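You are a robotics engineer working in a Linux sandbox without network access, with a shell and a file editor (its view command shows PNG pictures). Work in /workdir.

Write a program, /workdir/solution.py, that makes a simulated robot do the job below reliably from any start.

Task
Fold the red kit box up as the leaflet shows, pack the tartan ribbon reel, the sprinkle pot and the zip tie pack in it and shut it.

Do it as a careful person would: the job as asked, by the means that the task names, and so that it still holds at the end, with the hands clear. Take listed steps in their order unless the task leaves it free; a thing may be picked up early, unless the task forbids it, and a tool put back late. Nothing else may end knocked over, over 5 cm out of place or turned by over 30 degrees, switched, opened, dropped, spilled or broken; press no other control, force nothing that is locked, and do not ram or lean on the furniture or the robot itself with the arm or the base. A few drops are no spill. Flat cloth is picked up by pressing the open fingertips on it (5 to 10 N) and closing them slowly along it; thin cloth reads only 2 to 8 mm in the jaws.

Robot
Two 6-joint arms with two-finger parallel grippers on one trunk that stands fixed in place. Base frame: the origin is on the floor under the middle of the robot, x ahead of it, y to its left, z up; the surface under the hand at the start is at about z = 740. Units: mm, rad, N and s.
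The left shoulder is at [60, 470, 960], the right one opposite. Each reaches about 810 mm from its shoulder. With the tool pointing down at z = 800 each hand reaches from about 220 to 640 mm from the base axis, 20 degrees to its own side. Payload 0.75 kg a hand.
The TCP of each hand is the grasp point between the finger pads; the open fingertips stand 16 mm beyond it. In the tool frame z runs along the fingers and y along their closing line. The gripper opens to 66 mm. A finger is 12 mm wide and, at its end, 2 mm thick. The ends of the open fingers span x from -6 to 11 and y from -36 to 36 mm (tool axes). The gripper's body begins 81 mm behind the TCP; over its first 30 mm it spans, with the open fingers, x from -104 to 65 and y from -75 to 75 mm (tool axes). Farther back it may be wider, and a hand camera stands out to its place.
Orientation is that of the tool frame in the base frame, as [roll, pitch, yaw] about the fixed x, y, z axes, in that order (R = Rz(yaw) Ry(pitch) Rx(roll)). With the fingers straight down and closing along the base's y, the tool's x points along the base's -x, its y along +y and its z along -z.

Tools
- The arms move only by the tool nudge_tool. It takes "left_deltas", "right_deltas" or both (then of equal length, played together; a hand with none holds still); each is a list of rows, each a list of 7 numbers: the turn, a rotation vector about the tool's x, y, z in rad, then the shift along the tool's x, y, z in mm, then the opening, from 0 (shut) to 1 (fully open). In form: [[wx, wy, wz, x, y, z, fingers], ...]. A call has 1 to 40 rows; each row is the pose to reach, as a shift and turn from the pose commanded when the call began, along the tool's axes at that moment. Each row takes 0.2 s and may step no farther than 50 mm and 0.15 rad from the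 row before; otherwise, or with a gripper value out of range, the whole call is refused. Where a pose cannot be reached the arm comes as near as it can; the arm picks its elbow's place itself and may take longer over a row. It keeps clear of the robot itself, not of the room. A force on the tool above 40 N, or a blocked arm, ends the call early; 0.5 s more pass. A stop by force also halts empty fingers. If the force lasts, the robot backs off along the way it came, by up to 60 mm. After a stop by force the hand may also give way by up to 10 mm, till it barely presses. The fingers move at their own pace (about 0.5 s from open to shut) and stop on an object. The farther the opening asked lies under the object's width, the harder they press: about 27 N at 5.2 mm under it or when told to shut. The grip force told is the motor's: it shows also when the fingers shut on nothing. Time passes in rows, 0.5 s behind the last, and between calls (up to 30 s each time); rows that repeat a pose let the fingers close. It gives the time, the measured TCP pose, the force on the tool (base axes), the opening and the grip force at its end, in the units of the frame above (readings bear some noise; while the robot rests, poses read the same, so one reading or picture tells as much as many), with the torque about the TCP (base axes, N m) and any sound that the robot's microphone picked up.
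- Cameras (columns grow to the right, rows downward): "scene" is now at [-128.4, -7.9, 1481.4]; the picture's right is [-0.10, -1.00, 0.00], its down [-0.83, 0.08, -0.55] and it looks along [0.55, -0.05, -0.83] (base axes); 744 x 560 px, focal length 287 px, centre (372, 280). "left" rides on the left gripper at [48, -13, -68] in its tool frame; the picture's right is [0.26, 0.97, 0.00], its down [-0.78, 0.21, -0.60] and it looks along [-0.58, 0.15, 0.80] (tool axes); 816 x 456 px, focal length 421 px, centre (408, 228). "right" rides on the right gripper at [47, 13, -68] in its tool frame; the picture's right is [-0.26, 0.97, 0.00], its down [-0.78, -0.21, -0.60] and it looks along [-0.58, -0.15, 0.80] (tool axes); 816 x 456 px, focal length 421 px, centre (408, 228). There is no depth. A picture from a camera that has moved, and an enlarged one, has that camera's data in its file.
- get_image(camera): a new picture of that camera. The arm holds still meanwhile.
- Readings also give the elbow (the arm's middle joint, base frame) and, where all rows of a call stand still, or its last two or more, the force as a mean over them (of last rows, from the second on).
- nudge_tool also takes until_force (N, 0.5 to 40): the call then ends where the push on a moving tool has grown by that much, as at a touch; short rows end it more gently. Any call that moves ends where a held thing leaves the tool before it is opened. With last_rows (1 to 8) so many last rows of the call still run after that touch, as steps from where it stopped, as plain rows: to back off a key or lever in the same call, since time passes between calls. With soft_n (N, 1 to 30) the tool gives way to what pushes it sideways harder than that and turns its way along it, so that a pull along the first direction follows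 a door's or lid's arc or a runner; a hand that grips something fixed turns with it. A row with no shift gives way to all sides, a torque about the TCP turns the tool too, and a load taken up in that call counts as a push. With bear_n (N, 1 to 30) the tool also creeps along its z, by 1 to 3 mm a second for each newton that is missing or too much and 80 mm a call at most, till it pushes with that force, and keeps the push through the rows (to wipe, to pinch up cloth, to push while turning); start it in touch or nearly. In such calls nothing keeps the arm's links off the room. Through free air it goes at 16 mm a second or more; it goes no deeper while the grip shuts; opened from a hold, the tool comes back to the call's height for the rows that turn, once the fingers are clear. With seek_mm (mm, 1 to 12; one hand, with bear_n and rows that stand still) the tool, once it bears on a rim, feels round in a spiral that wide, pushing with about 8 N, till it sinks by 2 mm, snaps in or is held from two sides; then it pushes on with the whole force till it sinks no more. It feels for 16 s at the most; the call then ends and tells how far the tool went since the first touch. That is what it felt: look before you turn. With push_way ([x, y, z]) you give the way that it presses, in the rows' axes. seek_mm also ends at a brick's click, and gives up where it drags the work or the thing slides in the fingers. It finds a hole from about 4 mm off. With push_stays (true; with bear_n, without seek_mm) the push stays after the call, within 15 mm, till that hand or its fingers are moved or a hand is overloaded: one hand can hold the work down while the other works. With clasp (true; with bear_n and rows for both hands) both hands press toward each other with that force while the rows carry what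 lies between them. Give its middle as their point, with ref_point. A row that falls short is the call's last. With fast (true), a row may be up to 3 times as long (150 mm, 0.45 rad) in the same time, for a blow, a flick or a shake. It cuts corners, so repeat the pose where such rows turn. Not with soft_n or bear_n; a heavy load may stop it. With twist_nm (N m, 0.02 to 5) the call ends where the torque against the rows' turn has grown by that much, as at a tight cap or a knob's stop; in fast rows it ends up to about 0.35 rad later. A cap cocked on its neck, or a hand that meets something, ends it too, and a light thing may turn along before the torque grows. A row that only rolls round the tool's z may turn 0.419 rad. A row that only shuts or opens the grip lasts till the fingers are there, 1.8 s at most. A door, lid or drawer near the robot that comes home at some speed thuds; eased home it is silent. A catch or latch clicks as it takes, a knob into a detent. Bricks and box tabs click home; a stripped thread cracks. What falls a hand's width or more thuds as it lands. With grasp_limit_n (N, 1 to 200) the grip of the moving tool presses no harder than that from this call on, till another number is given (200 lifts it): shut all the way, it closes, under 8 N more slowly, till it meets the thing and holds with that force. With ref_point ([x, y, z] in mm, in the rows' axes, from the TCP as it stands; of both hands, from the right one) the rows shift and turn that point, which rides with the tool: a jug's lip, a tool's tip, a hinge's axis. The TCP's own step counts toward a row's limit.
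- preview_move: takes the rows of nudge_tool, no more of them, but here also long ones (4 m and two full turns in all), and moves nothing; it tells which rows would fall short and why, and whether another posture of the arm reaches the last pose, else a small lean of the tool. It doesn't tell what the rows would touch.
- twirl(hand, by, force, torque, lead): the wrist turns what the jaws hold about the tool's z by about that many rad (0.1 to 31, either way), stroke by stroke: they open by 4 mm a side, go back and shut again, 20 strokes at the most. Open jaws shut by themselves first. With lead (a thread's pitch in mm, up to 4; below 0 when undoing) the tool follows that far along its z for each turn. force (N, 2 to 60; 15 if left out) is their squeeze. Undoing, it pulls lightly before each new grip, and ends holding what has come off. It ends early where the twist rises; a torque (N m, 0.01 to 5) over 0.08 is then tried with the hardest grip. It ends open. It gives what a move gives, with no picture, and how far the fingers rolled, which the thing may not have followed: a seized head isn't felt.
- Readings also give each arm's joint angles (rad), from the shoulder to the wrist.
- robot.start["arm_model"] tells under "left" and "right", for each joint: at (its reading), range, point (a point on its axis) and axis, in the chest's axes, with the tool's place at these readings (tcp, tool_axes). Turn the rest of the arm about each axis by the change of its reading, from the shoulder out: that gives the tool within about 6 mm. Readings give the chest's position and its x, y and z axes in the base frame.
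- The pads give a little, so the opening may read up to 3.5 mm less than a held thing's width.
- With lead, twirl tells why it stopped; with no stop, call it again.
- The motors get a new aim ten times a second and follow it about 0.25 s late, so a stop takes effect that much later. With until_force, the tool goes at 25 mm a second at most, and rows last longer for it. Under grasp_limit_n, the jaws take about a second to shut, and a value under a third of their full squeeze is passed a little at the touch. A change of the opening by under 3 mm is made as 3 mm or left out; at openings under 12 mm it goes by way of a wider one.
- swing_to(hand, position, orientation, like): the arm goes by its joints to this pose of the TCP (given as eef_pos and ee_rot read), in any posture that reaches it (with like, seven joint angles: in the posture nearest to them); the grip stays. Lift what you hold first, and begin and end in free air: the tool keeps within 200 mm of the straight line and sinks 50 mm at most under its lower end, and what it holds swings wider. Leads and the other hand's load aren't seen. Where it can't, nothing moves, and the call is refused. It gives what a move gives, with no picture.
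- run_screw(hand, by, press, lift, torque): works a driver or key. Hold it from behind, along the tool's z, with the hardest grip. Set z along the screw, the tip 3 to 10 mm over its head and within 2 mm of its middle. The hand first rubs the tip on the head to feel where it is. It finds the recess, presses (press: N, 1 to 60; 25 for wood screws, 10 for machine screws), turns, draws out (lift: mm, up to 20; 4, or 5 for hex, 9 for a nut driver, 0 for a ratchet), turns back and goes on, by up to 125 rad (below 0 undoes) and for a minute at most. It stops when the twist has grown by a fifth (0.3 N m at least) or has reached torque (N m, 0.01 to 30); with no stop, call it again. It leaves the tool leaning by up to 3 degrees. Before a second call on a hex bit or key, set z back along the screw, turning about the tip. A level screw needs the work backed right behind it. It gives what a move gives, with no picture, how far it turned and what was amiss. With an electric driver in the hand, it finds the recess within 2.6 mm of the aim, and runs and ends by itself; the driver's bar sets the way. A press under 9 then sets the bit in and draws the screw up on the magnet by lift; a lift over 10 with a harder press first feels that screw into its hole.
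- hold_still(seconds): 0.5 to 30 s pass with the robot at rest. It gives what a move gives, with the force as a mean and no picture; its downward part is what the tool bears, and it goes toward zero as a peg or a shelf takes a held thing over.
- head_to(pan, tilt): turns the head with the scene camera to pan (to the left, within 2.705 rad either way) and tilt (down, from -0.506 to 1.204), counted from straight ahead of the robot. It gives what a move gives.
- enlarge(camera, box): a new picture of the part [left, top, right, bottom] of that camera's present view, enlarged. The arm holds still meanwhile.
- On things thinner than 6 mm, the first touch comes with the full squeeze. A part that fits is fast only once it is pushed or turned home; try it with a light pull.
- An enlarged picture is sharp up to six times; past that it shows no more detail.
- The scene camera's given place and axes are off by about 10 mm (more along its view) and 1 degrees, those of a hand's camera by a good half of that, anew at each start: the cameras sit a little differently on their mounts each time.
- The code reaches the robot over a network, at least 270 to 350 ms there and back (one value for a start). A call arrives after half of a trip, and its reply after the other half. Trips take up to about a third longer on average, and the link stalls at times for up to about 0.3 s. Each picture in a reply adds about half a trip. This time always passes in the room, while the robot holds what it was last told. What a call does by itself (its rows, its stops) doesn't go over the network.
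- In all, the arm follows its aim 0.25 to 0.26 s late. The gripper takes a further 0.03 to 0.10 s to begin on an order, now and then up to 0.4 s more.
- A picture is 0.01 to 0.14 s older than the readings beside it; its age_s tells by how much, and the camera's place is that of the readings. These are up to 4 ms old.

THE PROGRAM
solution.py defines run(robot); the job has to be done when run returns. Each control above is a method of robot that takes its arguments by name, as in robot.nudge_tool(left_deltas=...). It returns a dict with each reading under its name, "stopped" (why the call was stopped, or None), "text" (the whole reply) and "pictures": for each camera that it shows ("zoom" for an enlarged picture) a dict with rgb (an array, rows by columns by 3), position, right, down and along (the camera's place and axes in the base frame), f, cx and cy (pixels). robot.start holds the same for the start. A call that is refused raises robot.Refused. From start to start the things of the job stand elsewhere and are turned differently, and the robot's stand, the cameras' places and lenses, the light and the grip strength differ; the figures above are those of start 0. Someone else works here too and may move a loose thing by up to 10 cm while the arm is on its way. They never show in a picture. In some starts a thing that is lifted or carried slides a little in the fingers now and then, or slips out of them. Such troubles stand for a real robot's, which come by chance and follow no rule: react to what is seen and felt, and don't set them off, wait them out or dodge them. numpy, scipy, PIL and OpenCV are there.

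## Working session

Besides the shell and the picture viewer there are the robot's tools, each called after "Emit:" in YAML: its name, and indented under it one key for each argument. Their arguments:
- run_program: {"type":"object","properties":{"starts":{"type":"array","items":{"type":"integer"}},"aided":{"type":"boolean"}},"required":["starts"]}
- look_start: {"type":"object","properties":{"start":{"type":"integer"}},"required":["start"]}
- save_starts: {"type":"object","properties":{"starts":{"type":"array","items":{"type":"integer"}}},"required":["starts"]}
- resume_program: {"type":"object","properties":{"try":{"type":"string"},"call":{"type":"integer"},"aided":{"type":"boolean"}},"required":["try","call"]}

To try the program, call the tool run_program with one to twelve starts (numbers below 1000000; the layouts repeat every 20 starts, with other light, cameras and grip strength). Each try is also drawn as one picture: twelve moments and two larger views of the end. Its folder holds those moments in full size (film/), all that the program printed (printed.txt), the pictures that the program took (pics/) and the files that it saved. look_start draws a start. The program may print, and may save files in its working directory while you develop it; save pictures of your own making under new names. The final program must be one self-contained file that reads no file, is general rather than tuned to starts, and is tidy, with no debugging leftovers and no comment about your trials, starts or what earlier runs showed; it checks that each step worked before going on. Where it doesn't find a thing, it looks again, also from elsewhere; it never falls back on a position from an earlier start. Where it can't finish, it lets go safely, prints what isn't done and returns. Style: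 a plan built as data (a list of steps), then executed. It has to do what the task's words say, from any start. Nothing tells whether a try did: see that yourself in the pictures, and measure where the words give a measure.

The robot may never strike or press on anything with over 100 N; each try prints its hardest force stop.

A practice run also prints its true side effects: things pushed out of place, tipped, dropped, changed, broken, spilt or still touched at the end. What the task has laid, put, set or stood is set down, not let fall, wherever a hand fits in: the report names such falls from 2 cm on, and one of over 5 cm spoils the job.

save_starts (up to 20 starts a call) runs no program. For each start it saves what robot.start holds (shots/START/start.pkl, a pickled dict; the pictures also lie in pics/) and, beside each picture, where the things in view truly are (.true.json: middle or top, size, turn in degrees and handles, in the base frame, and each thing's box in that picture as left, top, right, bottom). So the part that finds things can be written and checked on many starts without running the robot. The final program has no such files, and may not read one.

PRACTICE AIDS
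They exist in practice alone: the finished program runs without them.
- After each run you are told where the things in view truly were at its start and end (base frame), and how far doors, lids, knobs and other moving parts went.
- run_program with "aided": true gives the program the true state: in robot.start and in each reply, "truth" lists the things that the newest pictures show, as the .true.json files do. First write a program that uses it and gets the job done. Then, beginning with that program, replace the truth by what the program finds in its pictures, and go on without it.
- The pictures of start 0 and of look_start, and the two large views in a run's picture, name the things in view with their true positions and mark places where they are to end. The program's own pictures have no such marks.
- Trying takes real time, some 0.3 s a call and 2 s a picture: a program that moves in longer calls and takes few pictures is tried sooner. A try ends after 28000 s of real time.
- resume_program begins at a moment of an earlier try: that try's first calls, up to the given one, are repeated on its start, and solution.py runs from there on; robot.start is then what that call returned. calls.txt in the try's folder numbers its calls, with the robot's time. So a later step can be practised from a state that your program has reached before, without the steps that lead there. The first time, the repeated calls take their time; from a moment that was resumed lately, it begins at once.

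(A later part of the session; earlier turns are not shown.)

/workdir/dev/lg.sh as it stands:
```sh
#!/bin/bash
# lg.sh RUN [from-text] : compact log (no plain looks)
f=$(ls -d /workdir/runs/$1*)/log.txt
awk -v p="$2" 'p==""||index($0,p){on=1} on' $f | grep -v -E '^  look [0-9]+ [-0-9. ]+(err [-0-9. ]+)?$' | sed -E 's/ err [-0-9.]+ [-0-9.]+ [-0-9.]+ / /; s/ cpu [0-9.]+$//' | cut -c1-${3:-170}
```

Emit:
run_program:
  starts: [130,131,132,133,134,135,136,137,138,139]
  aided: true

```text
start 130: the program ran to its end; ended at 1401 s after 535 calls; force stops 0; side effects: none; picture: runs/107_start130/film.png
truly, at the start (base frame, mm): red kit box middle [380.0, -127.0, 741.0], turned 177.0 degrees; tartan ribbon reel middle [304.0, 261.0, 756.0], turned -92.0 degrees; red kit box inside top [380.0, -129.0, 743.0], turned 177.0 degrees; sprinkle pot middle [389.0, 258.0, 757.0], turned -92.0 degrees; zip tie pack middle [474.0, 254.0, 754.0], turned -92.0 degrees; red kit box right side middle [258.0, -122.0, 741.0], turned to 0.0 degrees (shut 90.0, open 0.0); red kit box front wall middle [386.0, 0.0, 741.0], turned to -0.0 degrees (shut 90.0, open 0.0); red kit box right front ear middle [264.0, 5.0, 741.0], turned to -0.0 degrees (shut 90.0, open 0.0); red kit box wall top middle [387.0, 29.0, 741.0], turned to -0.0 degrees (shut 90.0, open 0.0); red kit box back wall middle [374.0, -254.0, 741.0], turned to -0.0 degrees (shut 90.0, open 0.0); red kit box inner wall middle [388.0, 57.0, 741.0], turned to 0.0 degrees (shut 90.0, open 0.0); red kit box left side middle [502.0, -133.0, 741.0], turned to 0.0 degrees (shut 90.0, open 0.0); red kit box right back ear middle [253.0, -249.0, 741.0], turned to 0.0 degrees (shut 90.0, open 0.0);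 trims tray middle [394.0, 258.0, 746.0], turned -92.0 degrees; red kit box left front ear middle [507.0, -5.0, 741.0], turned to -0.0 degrees (shut 90.0, open 0.0); red kit box left back ear middle [496.0, -259.0, 741.0], turned to 0.0 degrees (shut 90.0, open 0.0)
truly, at the end (base frame, mm): red kit box middle [342.0, -71.0, 741.0], turned 179.0 degrees; tartan ribbon reel middle [373.0, -99.0, 755.0], turned -177.0 degrees; zip tie pack middle [301.0, -76.0, 753.0], turned -91.0 degrees; towel middle [480.0, 433.0, 761.0], its own corners [[614.0, 447.0, 742.0], [541.0, 495.0, 741.0], [345.0, 369.0, 763.0], [471.0, 448.0, 783.0]], 21% lying open; red t-shirt middle [524.0, -703.0, 772.0], its own corners (two of the hem, then the upper outer ends) [[520.0, -624.0, 741.0], [528.0, -696.0, 741.0], [426.0, -752.0, 741.0], [601.0, -648.0, 741.0]], the middle of its top edge [501.0, -787.0, 745.0], 21% lying open; trims tray middle [394.0, 258.0, 746.0], turned -92.0 degrees
truly, parts that move: red kit box right side turns from 90 (shut) to 0 (open) degrees: 0 at the start, 0 to 153.5 on the way, 90 at the end; red kit box front wall turns from 90 (shut) to 0 (open) degrees: -0 at the start, -0 to 89.7 on the way, 89.4 at the end; red kit box right front ear turns from 90 (shut) to 0 (open) degrees: -0 at the start, -49.7 to 136.5 on the way, 89.6 at the end; red kit box wall top turns from 90 (shut) to 0 (open) degrees: -0 at the start, -0.5 to 97.6 on the way, 89.5 at the end; red kit box back wall turns from 90 (shut) to 0 (open) degrees: -0 at the start, -0.1 to 90.5 on the way, 87.7 at the end; red kit box inner wall turns from 90 (shut) to 0 (open) degrees: 0 at the start, -1.4 to 103.1 on the way, 89.7 at the end; red kit box left side turns from 90 (shut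) to 0 (open) degrees: 0 at the start, 0 to 162.2 on the way, 89.7 at the end; red kit box right back ear turns from 90 (shut) to 0 (open) degrees: 0 at the start, -50.2 to 138 on the way, 89.5 at the end
Trying to find the blank: a hand camera saw too little of it.
Trying to find the blank: a hand camera saw too little of it.

start 131: the program ran to its end; ended at 1062 s after 372 calls; force stops 0; side effects: none; picture: runs/107_start131/film.png
truly, at the start (base frame, mm): red kit box middle [304.0, -124.0, 741.0], turned 161.0 degrees; tartan ribbon reel middle [292.0, 197.0, 756.0], turned -96.0 degrees; red kit box inside top [304.0, -126.0, 743.0], turned 161.0 degrees; sprinkle pot middle [376.0, 188.0, 757.0], turned -96.0 degrees; zip tie pack middle [461.0, 179.0, 754.0], turned -96.0 degrees; red kit box left side middle [420.0, -165.0, 741.0], turned to 0.0 degrees (shut 90.0, open 0.0); trims tray middle [381.0, 188.0, 746.0], turned -96.0 degrees; red kit box left front ear middle [462.0, -44.0, 741.0], turned to -0.0 degrees (shut 90.0, open 0.0); red kit box left back ear middle [377.0, -284.0, 741.0], turned to 0.0 degrees (shut 90.0, open 0.0); red kit box front wall middle [347.0, -4.0, 741.0], turned to -0.0 degrees (shut 90.0, open 0.0); red kit box back wall middle [262.0, -244.0, 741.0], turned to -0.0 degrees (shut 90.0, open 0.0); red kit box inner wall middle [366.0, 50.0, 741.0], turned to 0.0 degrees (shut 90.0, open 0.0); red kit box wall top middle [356.0, 23.0, 741.0], turned to -0.0 degrees (shut 90.0, open 0.0); leaflet middle [652.0, -163.0, 873.0], turned -93.0 degrees; towel middle [430.0, 383.0, 761.0], its own corners [[564.0, 397.0, 742.0], [491.0, 445.0, 741.0], [295.0, 319.0, 763.0], [421.0, 398.0, 783.0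]], 21% lying open; red kit box right side middle [189.0, -83.0, 741.0], turned to 0.0 degrees (shut 90.0, open 0.0)
truly, at the end (base frame, mm): red kit box middle [363.0, -90.0, 741.0], turned 179.0 degrees; tartan ribbon reel middle [393.0, -124.0, 755.0], turned -47.0 degrees; zip tie pack middle [320.0, -102.0, 753.0], turned -91.0 degrees; towel middle [430.0, 383.0, 761.0], its own corners [[564.0, 397.0, 742.0], [491.0, 445.0, 741.0], [295.0, 319.0, 763.0], [421.0, 398.0, 783.0]], 21% lying open; red t-shirt middle [474.0, -753.0, 772.0], its own corners (two of the hem, then the upper outer ends) [[470.0, -674.0, 741.0], [478.0, -746.0, 741.0], [376.0, -802.0, 741.0], [551.0, -698.0, 741.0]], the middle of its top edge [451.0, -837.0, 745.0], 21% lying open; trims tray middle [381.0, 188.0, 746.0], turned -96.0 degrees; red kit box back wall middle [361.0, -193.0, 767.0], turned to 87.7 degrees (shut 90.0, open 0.0); red kit box right back ear middle [293.0, -188.0, 767.0], turned to 89.5 degrees (shut 90.0, open 0.0)
truly, parts that move: red kit box left side turns from 90 (shut) to 0 (open) degrees: 0 at the start, 0 to 162.2 on the way, 90.4 at the end; red kit box left front ear turns from 90 (shut) to 0 (open) degrees: -0 at the start, -78.1 to 101.9 on the way, 89.6 at the end; red kit box left back ear turns from 90 (shut) to 0 (open) degrees: 0 at the start, -77.7 to 126.3 on the way, 89.5 at the end; red kit box front wall turns from 90 (shut) to 0 (open) degrees: -0 at the start, -0 to 90.5 on the way, 89.4 at the end; red kit box back wall turns from 90 (shut) to 0 (open) degrees: -0 at the start, -0 to 90.5 on the way, 87.7 at the end; red kit box inner wall turns from 90 (shut) to 0 (open) degrees: 0 at the start, -1.5 to 108 on the way, 91.2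 at the end; red kit box wall top turns from 90 (shut) to 0 (open) degrees: -0 at the start, -0.1 to 90.3 on the way, 88 at the end; red kit box right side turns from 90 (shut) to 0 (open) degrees: 0 at the start, 0 to 152.2 on the way, 89.8 at the end

start 132: the program ran to its end; ended at 1261 s after 453 calls; force stops 1, the hardest at 40 N; side effects: none; picture: runs/107_start132/film.png
truly, at the start (base frame, mm): red kit box middle [331.0, -275.0, 741.0], turned 170.0 degrees; tartan ribbon reel middle [373.0, 95.0, 756.0], turned -92.0 degrees; red kit box inside top [331.0, -276.0, 743.0], turned 170.0 degrees; sprinkle pot middle [458.0, 92.0, 757.0], turned -92.0 degrees; zip tie pack middle [543.0, 90.0, 754.0], turned -92.0 degrees; red kit box left side middle [451.0, -295.0, 741.0], turned to 0.0 degrees (shut 90.0, open 0.0); trims tray middle [463.0, 92.0, 746.0], turned -92.0 degrees; red kit box inner wall middle [362.0, -93.0, 741.0], turned to 0.0 degrees (shut 90.0, open 0.0); red kit box wall top middle [357.0, -121.0, 741.0], turned to -0.0 degrees (shut 90.0, open 0.0); red kit box left back ear middle [430.0, -420.0, 741.0], turned to 0.0 degrees (shut 90.0, open 0.0); red kit box back wall middle [310.0, -400.0, 741.0], turned to -0.0 degrees (shut 90.0, open 0.0); red kit box left front ear middle [472.0, -169.0, 741.0], turned to -0.0 degrees (shut 90.0, open 0.0); red kit box front wall middle [352.0, -149.0, 741.0], turned to -0.0 degrees (shut 90.0, open 0.0); red kit box right front ear middle [232.0, -128.0, 741.0], turned to -0.0 degrees (shut 90.0, open 0.0); red kit box right side middle [210.0, -254.0, 741.0], turned to -0.0 degrees (shut 90.0, open 0.0); red kit box lid middle [289.0, -520.0, 741.0],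 turned to 0.0 degrees (shut 90.0, open 0.0)
truly, at the end (base frame, mm): red kit box middle [330.0, -103.0, 741.0], turned -178.0 degrees; zip tie pack middle [288.0, -108.0, 753.0], turned -88.0 degrees; towel middle [480.0, 283.0, 761.0], its own corners [[614.0, 298.0, 742.0], [541.0, 345.0, 741.0], [345.0, 219.0, 763.0], [470.0, 298.0, 783.0]], 21% lying open; red t-shirt middle [525.0, -853.0, 772.0], its own corners (two of the hem, then the upper outer ends) [[520.0, -774.0, 741.0], [528.0, -846.0, 741.0], [426.0, -902.0, 741.0], [602.0, -798.0, 741.0]], the middle of its top edge [502.0, -937.0, 745.0], 21% lying open; red kit box back wall middle [333.0, -206.0, 767.0], turned to 87.7 degrees (shut 90.0, open 0.0); red kit box left back ear middle [401.0, -199.0, 767.0], turned to 89.5 degrees (shut 90.0, open 0.0)
truly, parts that move: red kit box left side turns from 90 (shut) to 0 (open) degrees: 0 at the start, 0 to 162.6 on the way, 90.1 at the end; red kit box inner wall turns from 90 (shut) to 0 (open) degrees: 0 at the start, 0 to 104 on the way, 90.1 at the end; red kit box wall top turns from 90 (shut) to 0 (open) degrees: -0 at the start, -0.1 to 95.3 on the way, 89.1 at the end; red kit box left back ear turns from 90 (shut) to 0 (open) degrees: 0 at the start, -78.8 to 150.6 on the way, 89.5 at the end; red kit box back wall turns from 90 (shut) to 0 (open) degrees: -0 at the start, -0.3 to 90.5 on the way, 87.7 at the end; red kit box left front ear turns from 90 (shut) to 0 (open) degrees: -0 at the start, -78.8 to 139.4 on the way, 89.6 at the end; red kit box front wall turns from 90 (shut) to 0 (open) degrees: -0 at the start, -0 to 90.5 on the way, 89.4 at the end; red kit box right front ear turns from 90 (shut) to 0 (open) degrees: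 -0 at the start, -65.2 to 132.4 on the way, 89.6 at the end
Trying to tuck the inner wall in: a hand was blocked.

start 133: the program ran to its end; ended at 1233 s after 439 calls; force stops 0; side effects: none; picture: runs/107_start133/film.png
truly, at the start (base frame, mm): red kit box middle [331.0, -87.0, 741.0], turned 160.0 degrees; tartan ribbon reel middle [303.0, 220.0, 756.0], turned -89.0 degrees; red kit box inside top [330.0, -88.0, 743.0], turned 160.0 degrees; sprinkle pot middle [388.0, 221.0, 757.0], turned -89.0 degrees; zip tie pack middle [473.0, 223.0, 754.0], turned -89.0 degrees; red kit box front wall middle [374.0, 33.0, 741.0], turned to -0.0 degrees (shut 90.0, open 0.0); red kit box left side middle [446.0, -128.0, 741.0], turned to 0.0 degrees (shut 90.0, open 0.0); red kit box right side middle [216.0, -45.0, 741.0], turned to 0.0 degrees (shut 90.0, open 0.0); red kit box wall top middle [384.0, 60.0, 741.0], turned to -0.0 degrees (shut 90.0, open 0.0); red kit box back wall middle [288.0, -206.0, 741.0], turned to -0.0 degrees (shut 90.0, open 0.0); red kit box left front ear middle [489.0, -8.0, 741.0], turned to -0.0 degrees (shut 90.0, open 0.0); red kit box inner wall middle [393.0, 87.0, 741.0], turned to -0.0 degrees (shut 90.0, open 0.0); red kit box right front ear middle [259.0, 75.0, 741.0], turned to 0.0 degrees (shut 90.0, open 0.0); red kit box left back ear middle [403.0, -247.0, 741.0], turned to 0.0 degrees (shut 90.0, open 0.0); trims tray middle [393.0, 222.0, 746.0], turned -89.0 degrees; red kit box lid middle [247.0, -321.0, 741.0], turned to -0.0 degrees (shut 90.0, open 0.0)
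truly, at the end (base frame, mm): red kit box middle [333.0, -69.0, 741.0], turned -177.0 degrees; tartan ribbon reel middle [367.0, -99.0, 755.0], turned -165.0 degrees; zip tie pack middle [293.0, -78.0, 753.0], turned -86.0 degrees; towel middle [480.0, 433.0, 761.0], its own corners [[614.0, 447.0, 742.0], [541.0, 495.0, 741.0], [345.0, 369.0, 763.0], [471.0, 448.0, 783.0]], 21% lying open; red t-shirt middle [524.0, -703.0, 772.0], its own corners (two of the hem, then the upper outer ends) [[520.0, -624.0, 741.0], [528.0, -696.0, 741.0], [426.0, -752.0, 741.0], [601.0, -648.0, 741.0]], the middle of its top edge [501.0, -787.0, 745.0], 21% lying open; trims tray middle [393.0, 222.0, 746.0], turned -89.0 degrees
truly, parts that move: red kit box front wall turns from 90 (shut) to 0 (open) degrees: -0 at the start, -0 to 90.5 on the way, 89.5 at the end; red kit box left side turns from 90 (shut) to 0 (open) degrees: 0 at the start, 0 to 162.1 on the way, 90.5 at the end; red kit box right side turns from 90 (shut) to 0 (open) degrees: 0 at the start, 0 to 152.1 on the way, 90.2 at the end; red kit box wall top turns from 90 (shut) to 0 (open) degrees: -0 at the start, -0.4 to 92.4 on the way, 87.1 at the end; red kit box back wall turns from 90 (shut) to 0 (open) degrees: -0 at the start, -0.1 to 90.5 on the way, 87.6 at the end; red kit box left front ear turns from 90 (shut) to 0 (open) degrees: -0 at the start, -77.9 to 137.3 on the way, 89.6 at the end; red kit box inner wall turns from 90 (shut) to 0 (open) degrees: -0 at the start, -1 to 108.3 on the way, 92.1 at the end; red kit box right front ear turns from 90 (shut) to 0 (open) degrees: 0 at the start, -44.7 to 149.3 on the way, 89.6 at the end

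start 134: the program ran to its end; ended at 1098 s after 385 calls; force stops 0; side effects: none; picture: runs/107_start134/film.png
truly, at the start (base frame, mm): red kit box middle [374.0, -83.0, 741.0], turned -180.0 degrees; tartan ribbon reel middle [309.0, 228.0, 756.0], turned -92.0 degrees; red kit box inside top [374.0, -85.0, 743.0], turned -180.0 degrees; sprinkle pot middle [394.0, 225.0, 757.0], turned -92.0 degrees; zip tie pack middle [479.0, 222.0, 754.0], turned -92.0 degrees; trims tray middle [399.0, 225.0, 746.0], turned -92.0 degrees; red kit box right side middle [252.0, -84.0, 741.0], turned to 0.0 degrees (shut 90.0, open 0.0); towel middle [480.0, 433.0, 761.0], its own corners [[614.0, 447.0, 742.0], [541.0, 495.0, 741.0], [345.0, 369.0, 763.0], [471.0, 448.0, 783.0]], 21% lying open; red kit box right back ear middle [253.0, -211.0, 741.0], turned to 0.0 degrees (shut 90.0, open 0.0); red kit box right front ear middle [251.0, 44.0, 741.0], turned to -0.0 degrees (shut 90.0, open 0.0); red kit box inner wall middle [373.0, 101.0, 741.0], turned to 0.0 degrees (shut 90.0, open 0.0); red kit box back wall middle [375.0, -211.0, 741.0], turned to -0.0 degrees (shut 90.0, open 0.0); red kit box front wall middle [373.0, 44.0, 741.0], turned to -0.0 degrees (shut 90.0, open 0.0); red kit box wall top middle [373.0, 73.0, 741.0], turned to -0.0 degrees (shut 90.0, open 0.0); red kit box left side middle [496.0, -83.0, 741.0], turned to 0.0 degrees (shut 90.0, open 0.0); red kit box left front ear middle [495.0, 45.0, 741.0], turned to -0.0 degrees (shut 90.0, open 0.0)
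truly, at the end (base frame, mm): red kit box middle [338.0, -72.0, 741.0], turned -177.0 degrees; tartan ribbon reel middle [371.0, -101.0, 755.0], turned -173.0 degrees; zip tie pack middle [296.0, -78.0, 753.0], turned -88.0 degrees; towel middle [480.0, 433.0, 761.0], its own corners [[614.0, 447.0, 742.0], [541.0, 495.0, 741.0], [345.0, 369.0, 763.0], [471.0, 448.0, 783.0]], 21% lying open; red t-shirt middle [524.0, -703.0, 772.0], its own corners (two of the hem, then the upper outer ends) [[520.0, -624.0, 741.0], [528.0, -696.0, 741.0], [426.0, -752.0, 741.0], [601.0, -648.0, 741.0]], the middle of its top edge [501.0, -787.0, 745.0], 21% lying open; trims tray middle [399.0, 225.0, 746.0], turned -92.0 degrees
truly, parts that move: red kit box right side turns from 90 (shut) to 0 (open) degrees: 0 at the start, 0 to 155.4 on the way, 90 at the end; red kit box right back ear turns from 90 (shut) to 0 (open) degrees: 0 at the start, -56.2 to 139.2 on the way, 89.5 at the end; red kit box right front ear turns from 90 (shut) to 0 (open) degrees: -0 at the start, -55.8 to 129.3 on the way, 89.6 at the end; red kit box inner wall turns from 90 (shut) to 0 (open) degrees: 0 at the start, 0 to 104.8 on the way, 89.2 at the end; red kit box back wall turns from 90 (shut) to 0 (open) degrees: -0 at the start, -0.1 to 90.5 on the way, 87.6 at the end; red kit box front wall turns from 90 (shut) to 0 (open) degrees: -0 at the start, -0.1 to 89.8 on the way, 89.4 at the end; red kit box wall top turns from 90 (shut) to 0 (open) degrees: -0 at the start, -0.1 to 97 on the way, 90 at the end; red kit box left side turns from 90 (shut) to 0 (open) degrees: 0 at the start, 0 to 162.3 on the way, 90.7 at the end

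start 135: the program ran to its end; ended at 1154 s after 404 calls; force stops 0; side effects: none; picture: runs/107_start135/film.png
truly, at the start (base frame, mm): red kit box middle [375.0, -118.0, 741.0], turned -165.0 degrees; tartan ribbon reel middle [300.0, 203.0, 756.0], turned -95.0 degrees; red kit box inside top [376.0, -119.0, 743.0], turned -165.0 degrees; sprinkle pot middle [385.0, 196.0, 757.0], turned -95.0 degrees; zip tie pack middle [470.0, 189.0, 754.0], turned -95.0 degrees; red kit box right side middle [257.0, -149.0, 741.0], turned to 0.0 degrees (shut 90.0, open 0.0); red kit box front wall middle [342.0, 5.0, 741.0], turned to -0.0 degrees (shut 90.0, open 0.0); red kit box right front ear middle [224.0, -26.0, 741.0], turned to -0.0 degrees (shut 90.0, open 0.0); red kit box wall top middle [335.0, 33.0, 741.0], turned to -0.0 degrees (shut 90.0, open 0.0); red kit box back wall middle [408.0, -241.0, 741.0], turned to -0.0 degrees (shut 90.0, open 0.0); red kit box left side middle [493.0, -86.0, 741.0], turned to 0.0 degrees (shut 90.0, open 0.0); red kit box right back ear middle [290.0, -272.0, 741.0], turned to 0.0 degrees (shut 90.0, open 0.0); red kit box inner wall middle [328.0, 61.0, 741.0], turned to 0.0 degrees (shut 90.0, open 0.0); red kit box left front ear middle [460.0, 37.0, 741.0], turned to -0.0 degrees (shut 90.0, open 0.0); trims tray middle [390.0, 196.0, 746.0], turned -95.0 degrees; towel middle [430.0, 383.0, 761.0], its own corners [[564.0, 397.0, 742.0], [491.0, 445.0, 741.0], [295.0, 319.0, 763.0], [421.0, 398.0, 783.0]], 21% lying open
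truly, at the end (base frame, mm): red kit box middle [354.0, -88.0, 741.0], turned -178.0 degrees; tartan ribbon reel middle [385.0, -117.0, 755.0], turned -48.0 degrees; zip tie pack middle [311.0, -94.0, 753.0], turned -89.0 degrees; towel middle [430.0, 383.0, 761.0], its own corners [[564.0, 397.0, 742.0], [491.0, 445.0, 741.0], [295.0, 319.0, 763.0], [421.0, 398.0, 783.0]], 21% lying open; red t-shirt middle [474.0, -753.0, 772.0], its own corners (two of the hem, then the upper outer ends) [[470.0, -674.0, 741.0], [478.0, -746.0, 741.0], [376.0, -802.0, 741.0], [551.0, -698.0, 741.0]], the middle of its top edge [451.0, -837.0, 745.0], 21% lying open; trims tray middle [390.0, 196.0, 746.0], turned -95.0 degrees; red kit box back wall middle [356.0, -191.0, 767.0], turned to 87.7 degrees (shut 90.0, open 0.0); red kit box right back ear middle [288.0, -188.0, 767.0], turned to 89.5 degrees (shut 90.0, open 0.0)
truly, parts that move: red kit box right side turns from 90 (shut) to 0 (open) degrees: 0 at the start, 0 to 159.1 on the way, 89.8 at the end; red kit box front wall turns from 90 (shut) to 0 (open) degrees: -0 at the start, -0 to 90.1 on the way, 89.4 at the end; red kit box right front ear turns from 90 (shut) to 0 (open) degrees: -0 at the start, -68.3 to 121.4 on the way, 89.6 at the end; red kit box wall top turns from 90 (shut) to 0 (open) degrees: -0 at the start, -0.1 to 96.9 on the way, 89.5 at the end; red kit box back wall turns from 90 (shut) to 0 (open) degrees: -0 at the start, -0 to 90.5 on the way, 87.7 at the end; red kit box left side turns from 90 (shut) to 0 (open) degrees: 0 at the start, 0 to 161.9 on the way, 90.2 at the end; red kit box right back ear turns from 90 (shut) to 0 (open) degrees: 0 at the start, -68.8 to 134.6 on the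 way, 89.5 at the end; red kit box inner wall turns from 90 (shut) to 0 (open) degrees: 0 at the start, 0 to 109.5 on the way, 89.7 at the end

start 136: the program ran to its end; ended at 1156 s after 396 calls; force stops 0; side effects: none; picture: runs/107_start136/film.png
truly, at the start (base frame, mm): red kit box middle [358.0, -46.0, 741.0], turned 155.0 degrees; tartan ribbon reel middle [575.0, 268.0, 756.0], turned 82.0 degrees; red kit box inside top [357.0, -47.0, 743.0], turned 155.0 degrees; sprinkle pot middle [491.0, 280.0, 757.0], turned 82.0 degrees; zip tie pack middle [407.0, 292.0, 754.0], turned 82.0 degrees; red kit box right side middle [247.0, 6.0, 741.0], turned to 0.0 degrees (shut 90.0, open 0.0); red kit box back wall middle [304.0, -161.0, 741.0], turned to -0.0 degrees (shut 90.0, open 0.0); red kit box right front ear middle [301.0, 122.0, 741.0], turned to -0.0 degrees (shut 90.0, open 0.0); red kit box front wall middle [411.0, 70.0, 741.0], turned to -0.0 degrees (shut 90.0, open 0.0); trims tray middle [486.0, 281.0, 746.0], turned 82.0 degrees; red kit box left side middle [468.0, -97.0, 741.0], turned to 0.0 degrees (shut 90.0, open 0.0); red kit box wall top middle [424.0, 96.0, 741.0], turned to -0.0 degrees (shut 90.0, open 0.0); red kit box left back ear middle [415.0, -212.0, 741.0], turned to 0.0 degrees (shut 90.0, open 0.0); red kit box inner wall middle [436.0, 122.0, 741.0], turned to 0.0 degrees (shut 90.0, open 0.0); red kit box lid middle [252.0, -272.0, 741.0], turned to -0.0 degrees (shut 90.0, open 0.0); towel middle [480.0, 483.0, 761.0], its own corners [[614.0, 497.0, 742.0], [541.0, 545.0, 741.0], [345.0, 419.0, 763.0], [471.0, 498.0, 783.0]], 21% lying open
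truly, at the end (base frame, mm): red kit box middle [334.0, -71.0, 741.0], turned 180.0 degrees; tartan ribbon reel middle [363.0, -113.0, 755.0], turned 36.0 degrees; zip tie pack middle [293.0, -77.0, 753.0], turned 89.0 degrees; towel middle [480.0, 483.0, 761.0], its own corners [[614.0, 497.0, 742.0], [541.0, 545.0, 741.0], [345.0, 419.0, 763.0], [471.0, 498.0, 783.0]], 21% lying open; red t-shirt middle [524.0, -653.0, 772.0], its own corners (two of the hem, then the upper outer ends) [[520.0, -574.0, 741.0], [528.0, -646.0, 741.0], [426.0, -702.0, 741.0], [601.0, -598.0, 741.0]], the middle of its top edge [501.0, -737.0, 745.0], 21% lying open; trims tray middle [486.0, 281.0, 746.0], turned 82.0 degrees
truly, parts that move: red kit box right side turns from 90 (shut) to 0 (open) degrees: 0 at the start, 0 to 153.6 on the way, 90.3 at the end; red kit box back wall turns from 90 (shut) to 0 (open) degrees: -0 at the start, -0.2 to 90.5 on the way, 87.6 at the end; red kit box right front ear turns from 90 (shut) to 0 (open) degrees: -0 at the start, -49.9 to 143.9 on the way, 89.6 at the end; red kit box front wall turns from 90 (shut) to 0 (open) degrees: -0 at the start, -0 to 89.8 on the way, 89.4 at the end; red kit box left side turns from 90 (shut) to 0 (open) degrees: 0 at the start, 0 to 162.6 on the way, 90.7 at the end; red kit box wall top turns from 90 (shut) to 0 (open) degrees: -0 at the start, -0.5 to 97.6 on the way, 89.8 at the end; red kit box left back ear turns from 90 (shut) to 0 (open) degrees: 0 at the start, -78.8 to 126.4 on the way, 89.5 at the end; red kit box inner wall turns from 90 (shut) to 0 (open) degrees: 0 at the start, -1.6 to 102.8 on the way, 89.4 at the end

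start 137: the program ran to its end; ended at 1220 s after 435 calls; force stops 0; side effects: none; picture: runs/107_start137/film.png
truly, at the start (base frame, mm): red kit box middle [292.0, -130.0, 741.0], turned 151.0 degrees; tartan ribbon reel middle [514.0, 183.0, 756.0], turned 89.0 degrees; red kit box inside top [291.0, -131.0, 743.0], turned 151.0 degrees; sprinkle pot middle [429.0, 185.0, 757.0], turned 89.0 degrees; zip tie pack middle [344.0, 186.0, 754.0], turned 89.0 degrees; trims tray middle [424.0, 185.0, 746.0], turned 89.0 degrees; towel middle [430.0, 383.0, 761.0], its own corners [[564.0, 397.0, 742.0], [491.0, 445.0, 741.0], [295.0, 319.0, 763.0], [421.0, 398.0, 783.0]], 21% lying open; red kit box left side middle [399.0, -190.0, 741.0], turned to -0.0 degrees (shut 90.0, open 0.0); red kit box front wall middle [355.0, -19.0, 741.0], turned to -0.0 degrees (shut 90.0, open 0.0); red kit box back wall middle [230.0, -241.0, 741.0], turned to -0.0 degrees (shut 90.0, open 0.0); red kit box wall top middle [369.0, 6.0, 741.0], turned to -0.0 degrees (shut 90.0, open 0.0); red kit box left front ear middle [461.0, -79.0, 741.0], turned to -0.0 degrees (shut 90.0, open 0.0); red kit box right side middle [186.0, -70.0, 741.0], turned to 0.0 degrees (shut 90.0, open 0.0); red kit box left back ear middle [336.0, -300.0, 741.0], turned to 0.0 degrees (shut 90.0, open 0.0); red kit box inner wall middle [383.0, 31.0, 741.0], turned to -0.0 degrees (shut 90.0, open 0.0); red kit box right front ear middle [248.0, 41.0, 741.0], turned to 0.0 degrees (shut 90.0, open 0.0)
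truly, at the end (base frame, mm): red kit box middle [333.0, -72.0, 741.0], turned -179.0 degrees; zip tie pack middle [300.0, -83.0, 753.0], turned -88.0 degrees; towel middle [430.0, 383.0, 761.0], its own corners [[564.0, 397.0, 742.0], [491.0, 445.0, 741.0], [295.0, 319.0, 763.0], [421.0, 398.0, 783.0]], 21% lying open; red t-shirt middle [474.0, -753.0, 772.0], its own corners (two of the hem, then the upper outer ends) [[470.0, -674.0, 741.0], [478.0, -746.0, 741.0], [376.0, -802.0, 741.0], [551.0, -698.0, 741.0]], the middle of its top edge [451.0, -837.0, 745.0], 21% lying open; trims tray middle [424.0, 185.0, 746.0], turned 89.0 degrees
truly, parts that move: red kit box left side turns from 90 (shut) to 0 (open) degrees: -0 at the start, -0 to 162.2 on the way, 90.4 at the end; red kit box front wall turns from 90 (shut) to 0 (open) degrees: -0 at the start, -0 to 90.5 on the way, 89.4 at the end; red kit box back wall turns from 90 (shut) to 0 (open) degrees: -0 at the start, -0 to 90.5 on the way, 87.6 at the end; red kit box wall top turns from 90 (shut) to 0 (open) degrees: -0 at the start, -0.1 to 95.6 on the way, 88.1 at the end; red kit box left front ear turns from 90 (shut) to 0 (open) degrees: -0 at the start, -77.9 to 97.5 on the way, 89.6 at the end; red kit box right side turns from 90 (shut) to 0 (open) degrees: 0 at the start, 0 to 159.9 on the way, 90.2 at the end; red kit box left back ear turns from 90 (shut) to 0 (open) degrees: 0 at the start, -77.8 to 136 on the way, 89.5 at the end; red kit box inner wall turns from 90 (shut) to 0 (open) degrees: -0 at the start, -1.4 to 104.1 on the way, 91.1 at the end

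start 138: the program ran to its end; ended at 1114 s after 399 calls; force stops 1, the hardest at 40 N; side effects: none; picture: runs/107_start138/film.png
truly, at the start (base frame, mm): red kit box middle [416.0, -93.0, 741.0], turned 151.0 degrees; tartan ribbon reel middle [302.0, 284.0, 756.0], turned -82.0 degrees; red kit box inside top [415.0, -94.0, 743.0], turned 151.0 degrees; sprinkle pot middle [386.0, 296.0, 757.0], turned -82.0 degrees; zip tie pack middle [470.0, 309.0, 754.0], turned -82.0 degrees; red kit box right side middle [309.0, -33.0, 741.0], turned to 0.0 degrees (shut 90.0, open 0.0); red kit box right front ear middle [371.0, 78.0, 741.0], turned to -0.0 degrees (shut 90.0, open 0.0); red kit box front wall middle [478.0, 18.0, 741.0], turned to -0.0 degrees (shut 90.0, open 0.0); red kit box wall top middle [492.0, 44.0, 741.0], turned to -0.0 degrees (shut 90.0, open 0.0); red kit box right back ear middle [248.0, -144.0, 741.0], turned to 0.0 degrees (shut 90.0, open 0.0); red kit box inner wall middle [505.0, 69.0, 741.0], turned to 0.0 degrees (shut 90.0, open 0.0); trims tray middle [391.0, 297.0, 746.0], turned -82.0 degrees; red kit box back wall middle [354.0, -204.0, 741.0], turned to -0.0 degrees (shut 90.0, open 0.0); red kit box left side middle [523.0, -152.0, 741.0], turned to 0.0 degrees (shut 90.0, open 0.0); red kit box left front ear middle [584.0, -41.0, 741.0], turned to -0.0 degrees (shut 90.0, open 0.0); towel middle [480.0, 483.0, 761.0], its own corners [[614.0, 497.0, 742.0], [541.0, 545.0, 741.0], [345.0, 419.0, 763.0], [471.0, 498.0, 783.0]], 21% lying open
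truly, at the end (base frame, mm): red kit box middle [329.0, -71.0, 741.0], turned -178.0 degrees; tartan ribbon reel middle [361.0, -101.0, 755.0], turned -166.0 degrees; zip tie pack middle [290.0, -77.0, 753.0], turned -88.0 degrees; towel middle [480.0, 483.0, 761.0], its own corners [[614.0, 497.0, 742.0], [541.0, 545.0, 741.0], [345.0, 419.0, 763.0], [471.0, 498.0, 783.0]], 21% lying open; trims tray middle [391.0, 297.0, 746.0], turned -82.0 degrees; red t-shirt middle [524.0, -653.0, 772.0], its own corners (two of the hem, then the upper outer ends) [[520.0, -574.0, 741.0], [528.0, -646.0, 741.0], [426.0, -702.0, 741.0], [601.0, -598.0, 741.0]], the middle of its top edge [501.0, -737.0, 745.0], 21% lying open
truly, parts that move: red kit box right side turns from 90 (shut) to 0 (open) degrees: 0 at the start, 0 to 154.7 on the way, 90.3 at the end; red kit box right front ear turns from 90 (shut) to 0 (open) degrees: -0 at the start, -53.8 to 128.7 on the way, 89.6 at the end; red kit box front wall turns from 90 (shut) to 0 (open) degrees: -0 at the start, -0 to 89.7 on the way, 89.5 at the end; red kit box wall top turns from 90 (shut) to 0 (open) degrees: -0 at the start, -0.2 to 97.8 on the way, 82 at the end; red kit box right back ear turns from 90 (shut) to 0 (open) degrees: 0 at the start, -54.3 to 132.4 on the way, 89.5 at the end; red kit box inner wall turns from 90 (shut) to 0 (open) degrees: 0 at the start, -1.5 to 101.7 on the way, 97.1 at the end; red kit box back wall turns from 90 (shut) to 0 (open) degrees: -0 at the start, -0.1 to 90.5 on the way, 87.6 at the end; red kit box left side turns from 90 (shut) to 0 (open) degrees: 0 at the start, 0 to 162.2 on the way, 91.5 at the end
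Trying to tuck the inner wall in: a hand was blocked.

start 139: the program ran to its end; ended at 1467 s after 557 calls; force stops 5, the hardest at 48 N; side effects: none; picture: runs/107_start139/film.png
truly, at the start (base frame, mm): red kit box middle [439.0, -287.0, 741.0], turned 179.0 degrees; tartan ribbon reel middle [375.0, 73.0, 756.0], turned -87.0 degrees; red kit box inside top [439.0, -289.0, 743.0], turned 179.0 degrees; sprinkle pot middle [460.0, 77.0, 757.0], turned -87.0 degrees; zip tie pack middle [544.0, 81.0, 754.0], turned -87.0 degrees; trims tray middle [465.0, 77.0, 746.0], turned -87.0 degrees; red kit box inner wall middle [444.0, -103.0, 741.0], turned to 0.0 degrees (shut 90.0, open 0.0); red kit box right side middle [317.0, -284.0, 741.0], turned to 0.0 degrees (shut 90.0, open 0.0); red kit box right front ear middle [320.0, -156.0, 741.0], turned to -0.0 degrees (shut 90.0, open 0.0); red kit box front wall middle [442.0, -160.0, 741.0], turned to -0.0 degrees (shut 90.0, open 0.0); red kit box wall top middle [443.0, -131.0, 741.0], turned to -0.0 degrees (shut 90.0, open 0.0); towel middle [530.0, 283.0, 761.0], its own corners [[664.0, 297.0, 742.0], [591.0, 345.0, 741.0], [395.0, 219.0, 763.0], [521.0, 298.0, 783.0]], 21% lying open; red kit box right back ear middle [314.0, -411.0, 741.0], turned to 0.0 degrees (shut 90.0, open 0.0); red kit box back wall middle [436.0, -414.0, 741.0], turned to -0.0 degrees (shut 90.0, open 0.0); red kit box left side middle [561.0, -290.0, 741.0], turned to 0.0 degrees (shut 90.0, open 0.0); red kit box left front ear middle [564.0, -163.0, 741.0], turned to -0.0 degrees (shut 90.0, open 0.0)
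truly, at the end (base frame, mm): red kit box middle [319.0, -116.0, 741.0], turned 178.0 degrees; tartan ribbon reel middle [354.0, -148.0, 755.0], turned -168.0 degrees; red kit box inside top [319.0, -117.0, 743.0], turned 178.0 degrees; sprinkle pot middle [356.0, -82.0, 756.0], turned -143.0 degrees; zip tie pack middle [284.0, -119.0, 753.0], turned -92.0 degrees; red kit box lid middle [316.0, -216.0, 874.0], turned to 55.1 degrees (shut 90.0, open 0.0); towel middle [530.0, 283.0, 761.0], its own corners [[664.0, 297.0, 742.0], [591.0, 345.0, 741.0], [395.0, 219.0, 763.0], [521.0, 298.0, 783.0]], 21% lying open; red kit box left lid wing middle [408.0, -198.0, 871.0], turned to 92.4 degrees (shut 90.0, open 0.0); red kit box lid flap middle [318.0, -165.0, 973.0], turned to 48.8 degrees (shut 90.0, open 0.0); red kit box right lid wing middle [226.0, -193.0, 871.0], turned to 92.7 degrees (shut 90.0, open 0.0); red kit box back wall middle [315.0, -232.0, 762.0], turned to 53.9 degrees (shut 90.0, open 0.0); red kit box left back ear middle [384.0, -216.0, 767.0], turned to 88.9 degrees (shut 90.0, open 0.0); red kit box right back ear middle [248.0, -213.0, 767.0], turned to 87.4 degrees (shut 90.0, open 0.0); red t-shirt middle [574.0, -853.0, 772.0], its own corners (two of the hem, then the upper outer ends) [[570.0, -774.0, 741.0], [578.0, -846.0, 741.0], [476.0, -902.0, 741.0], [651.0, -798.0, 741.0]], the middle of its top edge [551.0, -937.0, 745.0], 21% lying open
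truly, parts that move: red kit box inner wall turns from 90 (shut) to 0 (open) degrees: 0 at the start, -0.1 to 109 on the way, 87.4 at the end; red kit box right side turns from 90 (shut) to 0 (open) degrees: 0 at the start, 0 to 153.9 on the way, 89.9 at the end; red kit box right front ear turns from 90 (shut) to 0 (open) degrees: -0 at the start, -51.4 to 121.9 on the way, 89.6 at the end; red kit box front wall turns from 90 (shut) to 0 (open) degrees: -0 at the start, -0 to 90.5 on the way, 89.4 at the end; red kit box wall top turns from 90 (shut) to 0 (open) degrees: -0 at the start, -0.1 to 97.5 on the way, 91.8 at the end; red kit box right back ear turns from 90 (shut) to 0 (open) degrees: 0 at the start, -51.9 to 118 on the way, 87.4 at the end; red kit box back wall turns from 90 (shut) to 0 (open) degrees: -0 at the start, -0.1 to 90.5 on the way, 53.9 at the end; red kit box left side turns from 90 (shut) to 0 (open) degrees: 0 at the start, 0 to 162.5 on the way, 90.1 at the end
Trying to raise the front wall: a hand was blocked.
Trying to shut the lid: a hand was blocked.
Trying to shut the lid: a hand was blocked.
Trying to shut the lid: a hand was blocked.
Trying to fold the right wing: there is no free way for the right hand.
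Trying to shut the lid: a hand was blocked.
NOT DONE shut the lid
```

```bash
cd /workdir && mkdir -p dev/keep/src_107 && cp src/*.py dev/keep/src_107/
bash dev/lg.sh 107_start139 "fold the flap" 170 | head -120
```

```text
(no output)
```

```bash
cd /workdir && cat src/j_lid.py
```

```text
# ---------------------------------------------------------------------------- the lid

LID = BACK + WINGS
FRONT_SPOTS = list(product((0, 30), (-40, -60), [19]))
LID_HOME = (380, -90)


def hinged(name, *angles):
    return place(name, dict(zip(BACK, angles)))


def flap_edge(job, x=0):
    return apply(place('flap', job.angles), (x, 389, 0))


def lift_keys(x, lean, flip):
    """Lifts the flat lid by the flap's edge, so that it stays a little off the table."""
    make, hinge = scooper(Y, lean, flip), np.array([x, 152.7, CARD / 2])
    return crack_keys(make, hinge, Y, 236.3, 12) + [
        make(hinge + 236 * arc(Y, 23), -2 * arc(Y, 30), 9), make(hinge + 260 * arc(Y, 18), step=9)]


def lift_lid(job):
    work = [Choice((lean / 4) ** 2 + (x / 60) ** 2, 'right', lift_keys(x, lean, flip), x)
            for x, lean, flip in product((0, -30, 30), (0, 4, -4), (1, -1))]
    planner = with_holder(job, work, LID, ['left'], FRONT_SPOTS,
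                          lambda x, spot: askew(x - spot[0]))
    work, hold = arrange(job, LID_HOME, planner, ease=0.5)
    hold_down(job, hold)
    reach(job, 'right', work.keys)
    stroke(job, 'right', work.keys[1:], braced=True)


def raise_keys(edge, lean, flip):
    """Gets under the flap's edge and pushes lid and back wall up, and past upright."""
    make = scooper(Y, lean, flip, 35)
    pointing = make(NOTHING).T[:3, 2]

    def at(angle, depth=45, step=11):
        F = hinged('flap', min(angle, 90), max(angle - 90, 0))
        way = pointing if angle < 55 else -F[:3, 1]
        return make(apply(F, (edge[0], 389, 0)) + depth * way, step=step)

    low = np.array([edge[0], edge[1], max(edge[2] - 25, -1)])
    first = np.degrees(np.arcsin(min(1, (edge[2] + 40) / 287)))
    keys = [make(low + (0, 22, 50)), make(low + 22 * Y, -2 * UP, rest=1),
            make(low - 18 * Y, -2 * UP)] + [at(angle) for angle in np.linspace(first, 120, 11)]
    keys += [keys[-1]._replace(rest=15)] + [at(a, step=16) for a in np.linspace(120, 45, 7)[1:]]
    return keys + [at(45, -25, 16)]


def raise_back(job):
    work = [Choice((lean / 15) ** 2 + (x / 60) ** 2, 'right',
                   raise_keys(flap_edge(job, x), lean, flip), None)
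            for x, lean, flip in product((0, -30, 30), (0, 12, -12), (1, -1))]
    work_on_lid(job, work, ease=1.5)


def camera_up(lean, toward):
    R = leaning(lean, toward, 1)
    return R if R[2, 0] > 0 else leaning(lean, toward, -1)


def hold_for_lid(job, work, ease=5):
    """Picks a stroke for the right hand and holds the box down for it with the left.

    An empty box is held on its base, a packed one on the top of its front wall.
    """
    def planner(B):
        helpers = (Room(job, B, FRONT).rank(on_top) if job.packed
                   else holds(job, B, ['left'], FRONT_SPOTS))
        return best_pair(Room(job, B, LID).rank(work), helpers)

    on_top = [Choice(abs(lean - 52) / 10 + abs(toward + 90) / 10, 'left',
                     press_keys(camera_up(lean, toward), (0, -98.5), 40, 15, 54.5), toward)
              for lean, toward in product((40, 46, 52), (-90, -80, -100))]
    best, hold = arrange(job, LID_HOME, planner, ease=ease)
    hold_down(job, hold)
    reach(job, 'right', best.keys)
    return best, hold


def work_on_lid(job, work, ease=5):
    stroke(job, 'right', hold_for_lid(job, work, ease)[0].keys[1:])


def pinch_keys(at, now, top, dwell):
    """Pinches a panel, bends it to top and lets go where it comes to rest.

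    at(angle) gives the tool's pose for each angle of the panel's crease.
    """
    start, end = Key(at(now), 44, step=7), Key(at(0.63 * top - 7), 24, rest=2)
    keys = [drawn_back(start, 50), start, start._replace(gap=0, rest=3)]
    keys += [Key(at(a), 0, step=9) for a in np.linspace(now, top, 11)[1:]]
    keys += [keys[-1]._replace(rest=dwell)]
    keys += [Key(at(a), 0, step=8) for a in np.linspace(top, 0.63 * top - 7, 5)[1:]]
    return keys + [end, drawn_back(end, 50)]


def fold_wing(job, side):
    """Pinches a wing at its end and rolls it in; the gripper pushes the flap back meanwhile."""
    name, s = f'{side} wing', SIGN[side]

    def at(flip, tilt, angle):
        way = (-s * tan(np.interp(angle, (40, 140), (10, tilt))), -1, 0)
        grip = key(frame(way, flip * UP), (s * 125, 310, CARD / 2), tip(), 0)
        return place(name, {**job.angles, name: angle}) @ grip.T

    work_on_lid(job, [
        Choice((38 - tilt) / 3, 'right',
               pinch_keys(partial(at, flip, tilt), job.angles[name], overbend(job, name), 70), None)
        for flip, tilt in product((1, -1), (38, 32, 26))])
    job.angles['flap'] = -25


def fold_flap(job):
    top = overbend(job, 'flap')

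    def at(x, flip, back, angle):
        lid = job.angles['lid'] - np.interp(angle, (20, top), (0, back))
        grip = key(frame(-Y, flip * UP), (x, 366, CARD / 2), tip(), 0)
        return hinged('flap', job.angles['back wall'], lid, angle) @ grip.T

    work_on_lid(job, [
        Choice(back / 15 + abs(x) / 40, 'right',
               pinch_keys(partial(at, x, flip, back), job.angles['flap'], top, 0), None)
        for x, flip, back in product((0, -30, 30), (1, -1), (0, 12, 25, 40, 55))])


def lower_keys(job, R):
    """Pushes the lid from behind until it is ajar, and then down; the last three do that."""
    def at(wall, lid, along, force=0, step=9, off=0):
        F = hinged('lid', wall, lid)
        return key(R, apply(F, (0, 152.7 + along, -3 - off)), tip(), 0, force * F[:3, 2], step)

    now = np.array([job.angles[name] for name in BACK[:2]])
    keys = [at(*now, 172, off=30), at(*now, 172, off=10)]
    keys += [at(*angles, 172) for angles in np.linspace(now, np.maximum(now, (68, 32)), 5)[1:]]
    keys += [at(76, max(32, now[1]), 120, 1), at(86, max(32, now[1]), 65, 2)]
    keys += [at(90, max(lid, now[1]), 60, 3, step) for lid, step in ((36, 5), (45, 3), (55, 3),
                                                                     (63, 3), (72, 3))]
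    return keys + [at(90, lid, 60, force, 2) for lid, force in ((72, 8), (78, 9), (86, 12))]


def flap_keys(job, R):
    """Comes down in front of the flap, pushes it in over the inner wall and comes off it."""
    def at(angle, offset, push=NOTHING, step=9):
        return key(R, apply(hinged('flap', 90, 72, angle), (0, 389, 0)) + offset, tip(), 40, push, step)

    now = job.angles['flap']
    before = [at(now, (0, -22, -8)), at(now, (0, -6, -10))]
    before.insert(0, lifted(before[0], 78 - before[0].T[2, 3], 9))
    push = [at(angle, -8 * UP, 7 * Y, 4) for angle in np.linspace(now + 5, 85, 3)]
    push.append(key(R, (0, -87, 63), tip(), 40, 6 * Y, 4))
    return before, push, [key(R, (0, *point), tip(), 40) for point in ((-104, 66), (-110, 85))]


def shut_lid(job):
    """The right hand brings the lid down while the left guides the flap in behind the front."""
    pusher, guide = hold_for_lid(job, [
        Choice(abs(lean - 48) / 10 + abs(toward - 90) / 30, 'right',
               lower_keys(job, camera_up(lean, toward)), None)
        for lean, toward in product((40, 48, 55), (90, 70, 50))])
    R, held = camera_up(30, guide.tag), present(job, 'left')
    before, push, out = flap_keys(job, R)
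    stroke(job, 'right', pusher.keys[1:-4])
    stroke(job, 'left', [lifted(held, 0), lifted(held, 6), before[0]])
    stroke(job, 'right', pusher.keys[-4:-3])
    unheld, job.angles = job.angles, {**job.angles, 'back wall': 90, 'lid': 72}
    job.look({'lid': (45, 84)})
    ajar, job.angles = job.angles['lid'] > 57, unheld
    if not ajar:
        raise Stuck('the lid catches on something')
    stroke(job, 'left', before[1:])
    strokes(job, {'left': push, 'right': pusher.keys[-3:-2]})
    stroke(job, 'right', pusher.keys[-2:])
    press = press_keys(R, (0, -78), 40, 20, 54.5)
    stroke(job, 'left', [*out, lifted(press[0], 10), *press[1:]])
    job.angles.update(zip(BACK, (90, 92, 86)))
    let_go(job, 'right', 'left')
    park(job, *SIGN)
    job.wait(3)


def look_at_lid(job):
    """The lid has either stayed down, or sprung back together with its wall."""
    measure(job, {'lid': (55, 98), 'back wall': (78, 95), 'flap': (0, 95)},
            {'lid': (0, 66), 'back wall': (15, 74), 'flap': (0, 95)})
    if job.angles['back wall'] < 74:
        job.look(dict.fromkeys(WINGS, (50, 110)))


def lid_is_shut(job):
    return job.angles['lid'] > 85 and job.angles['back wall'] > 84 and job.angles['flap'] > 45
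```

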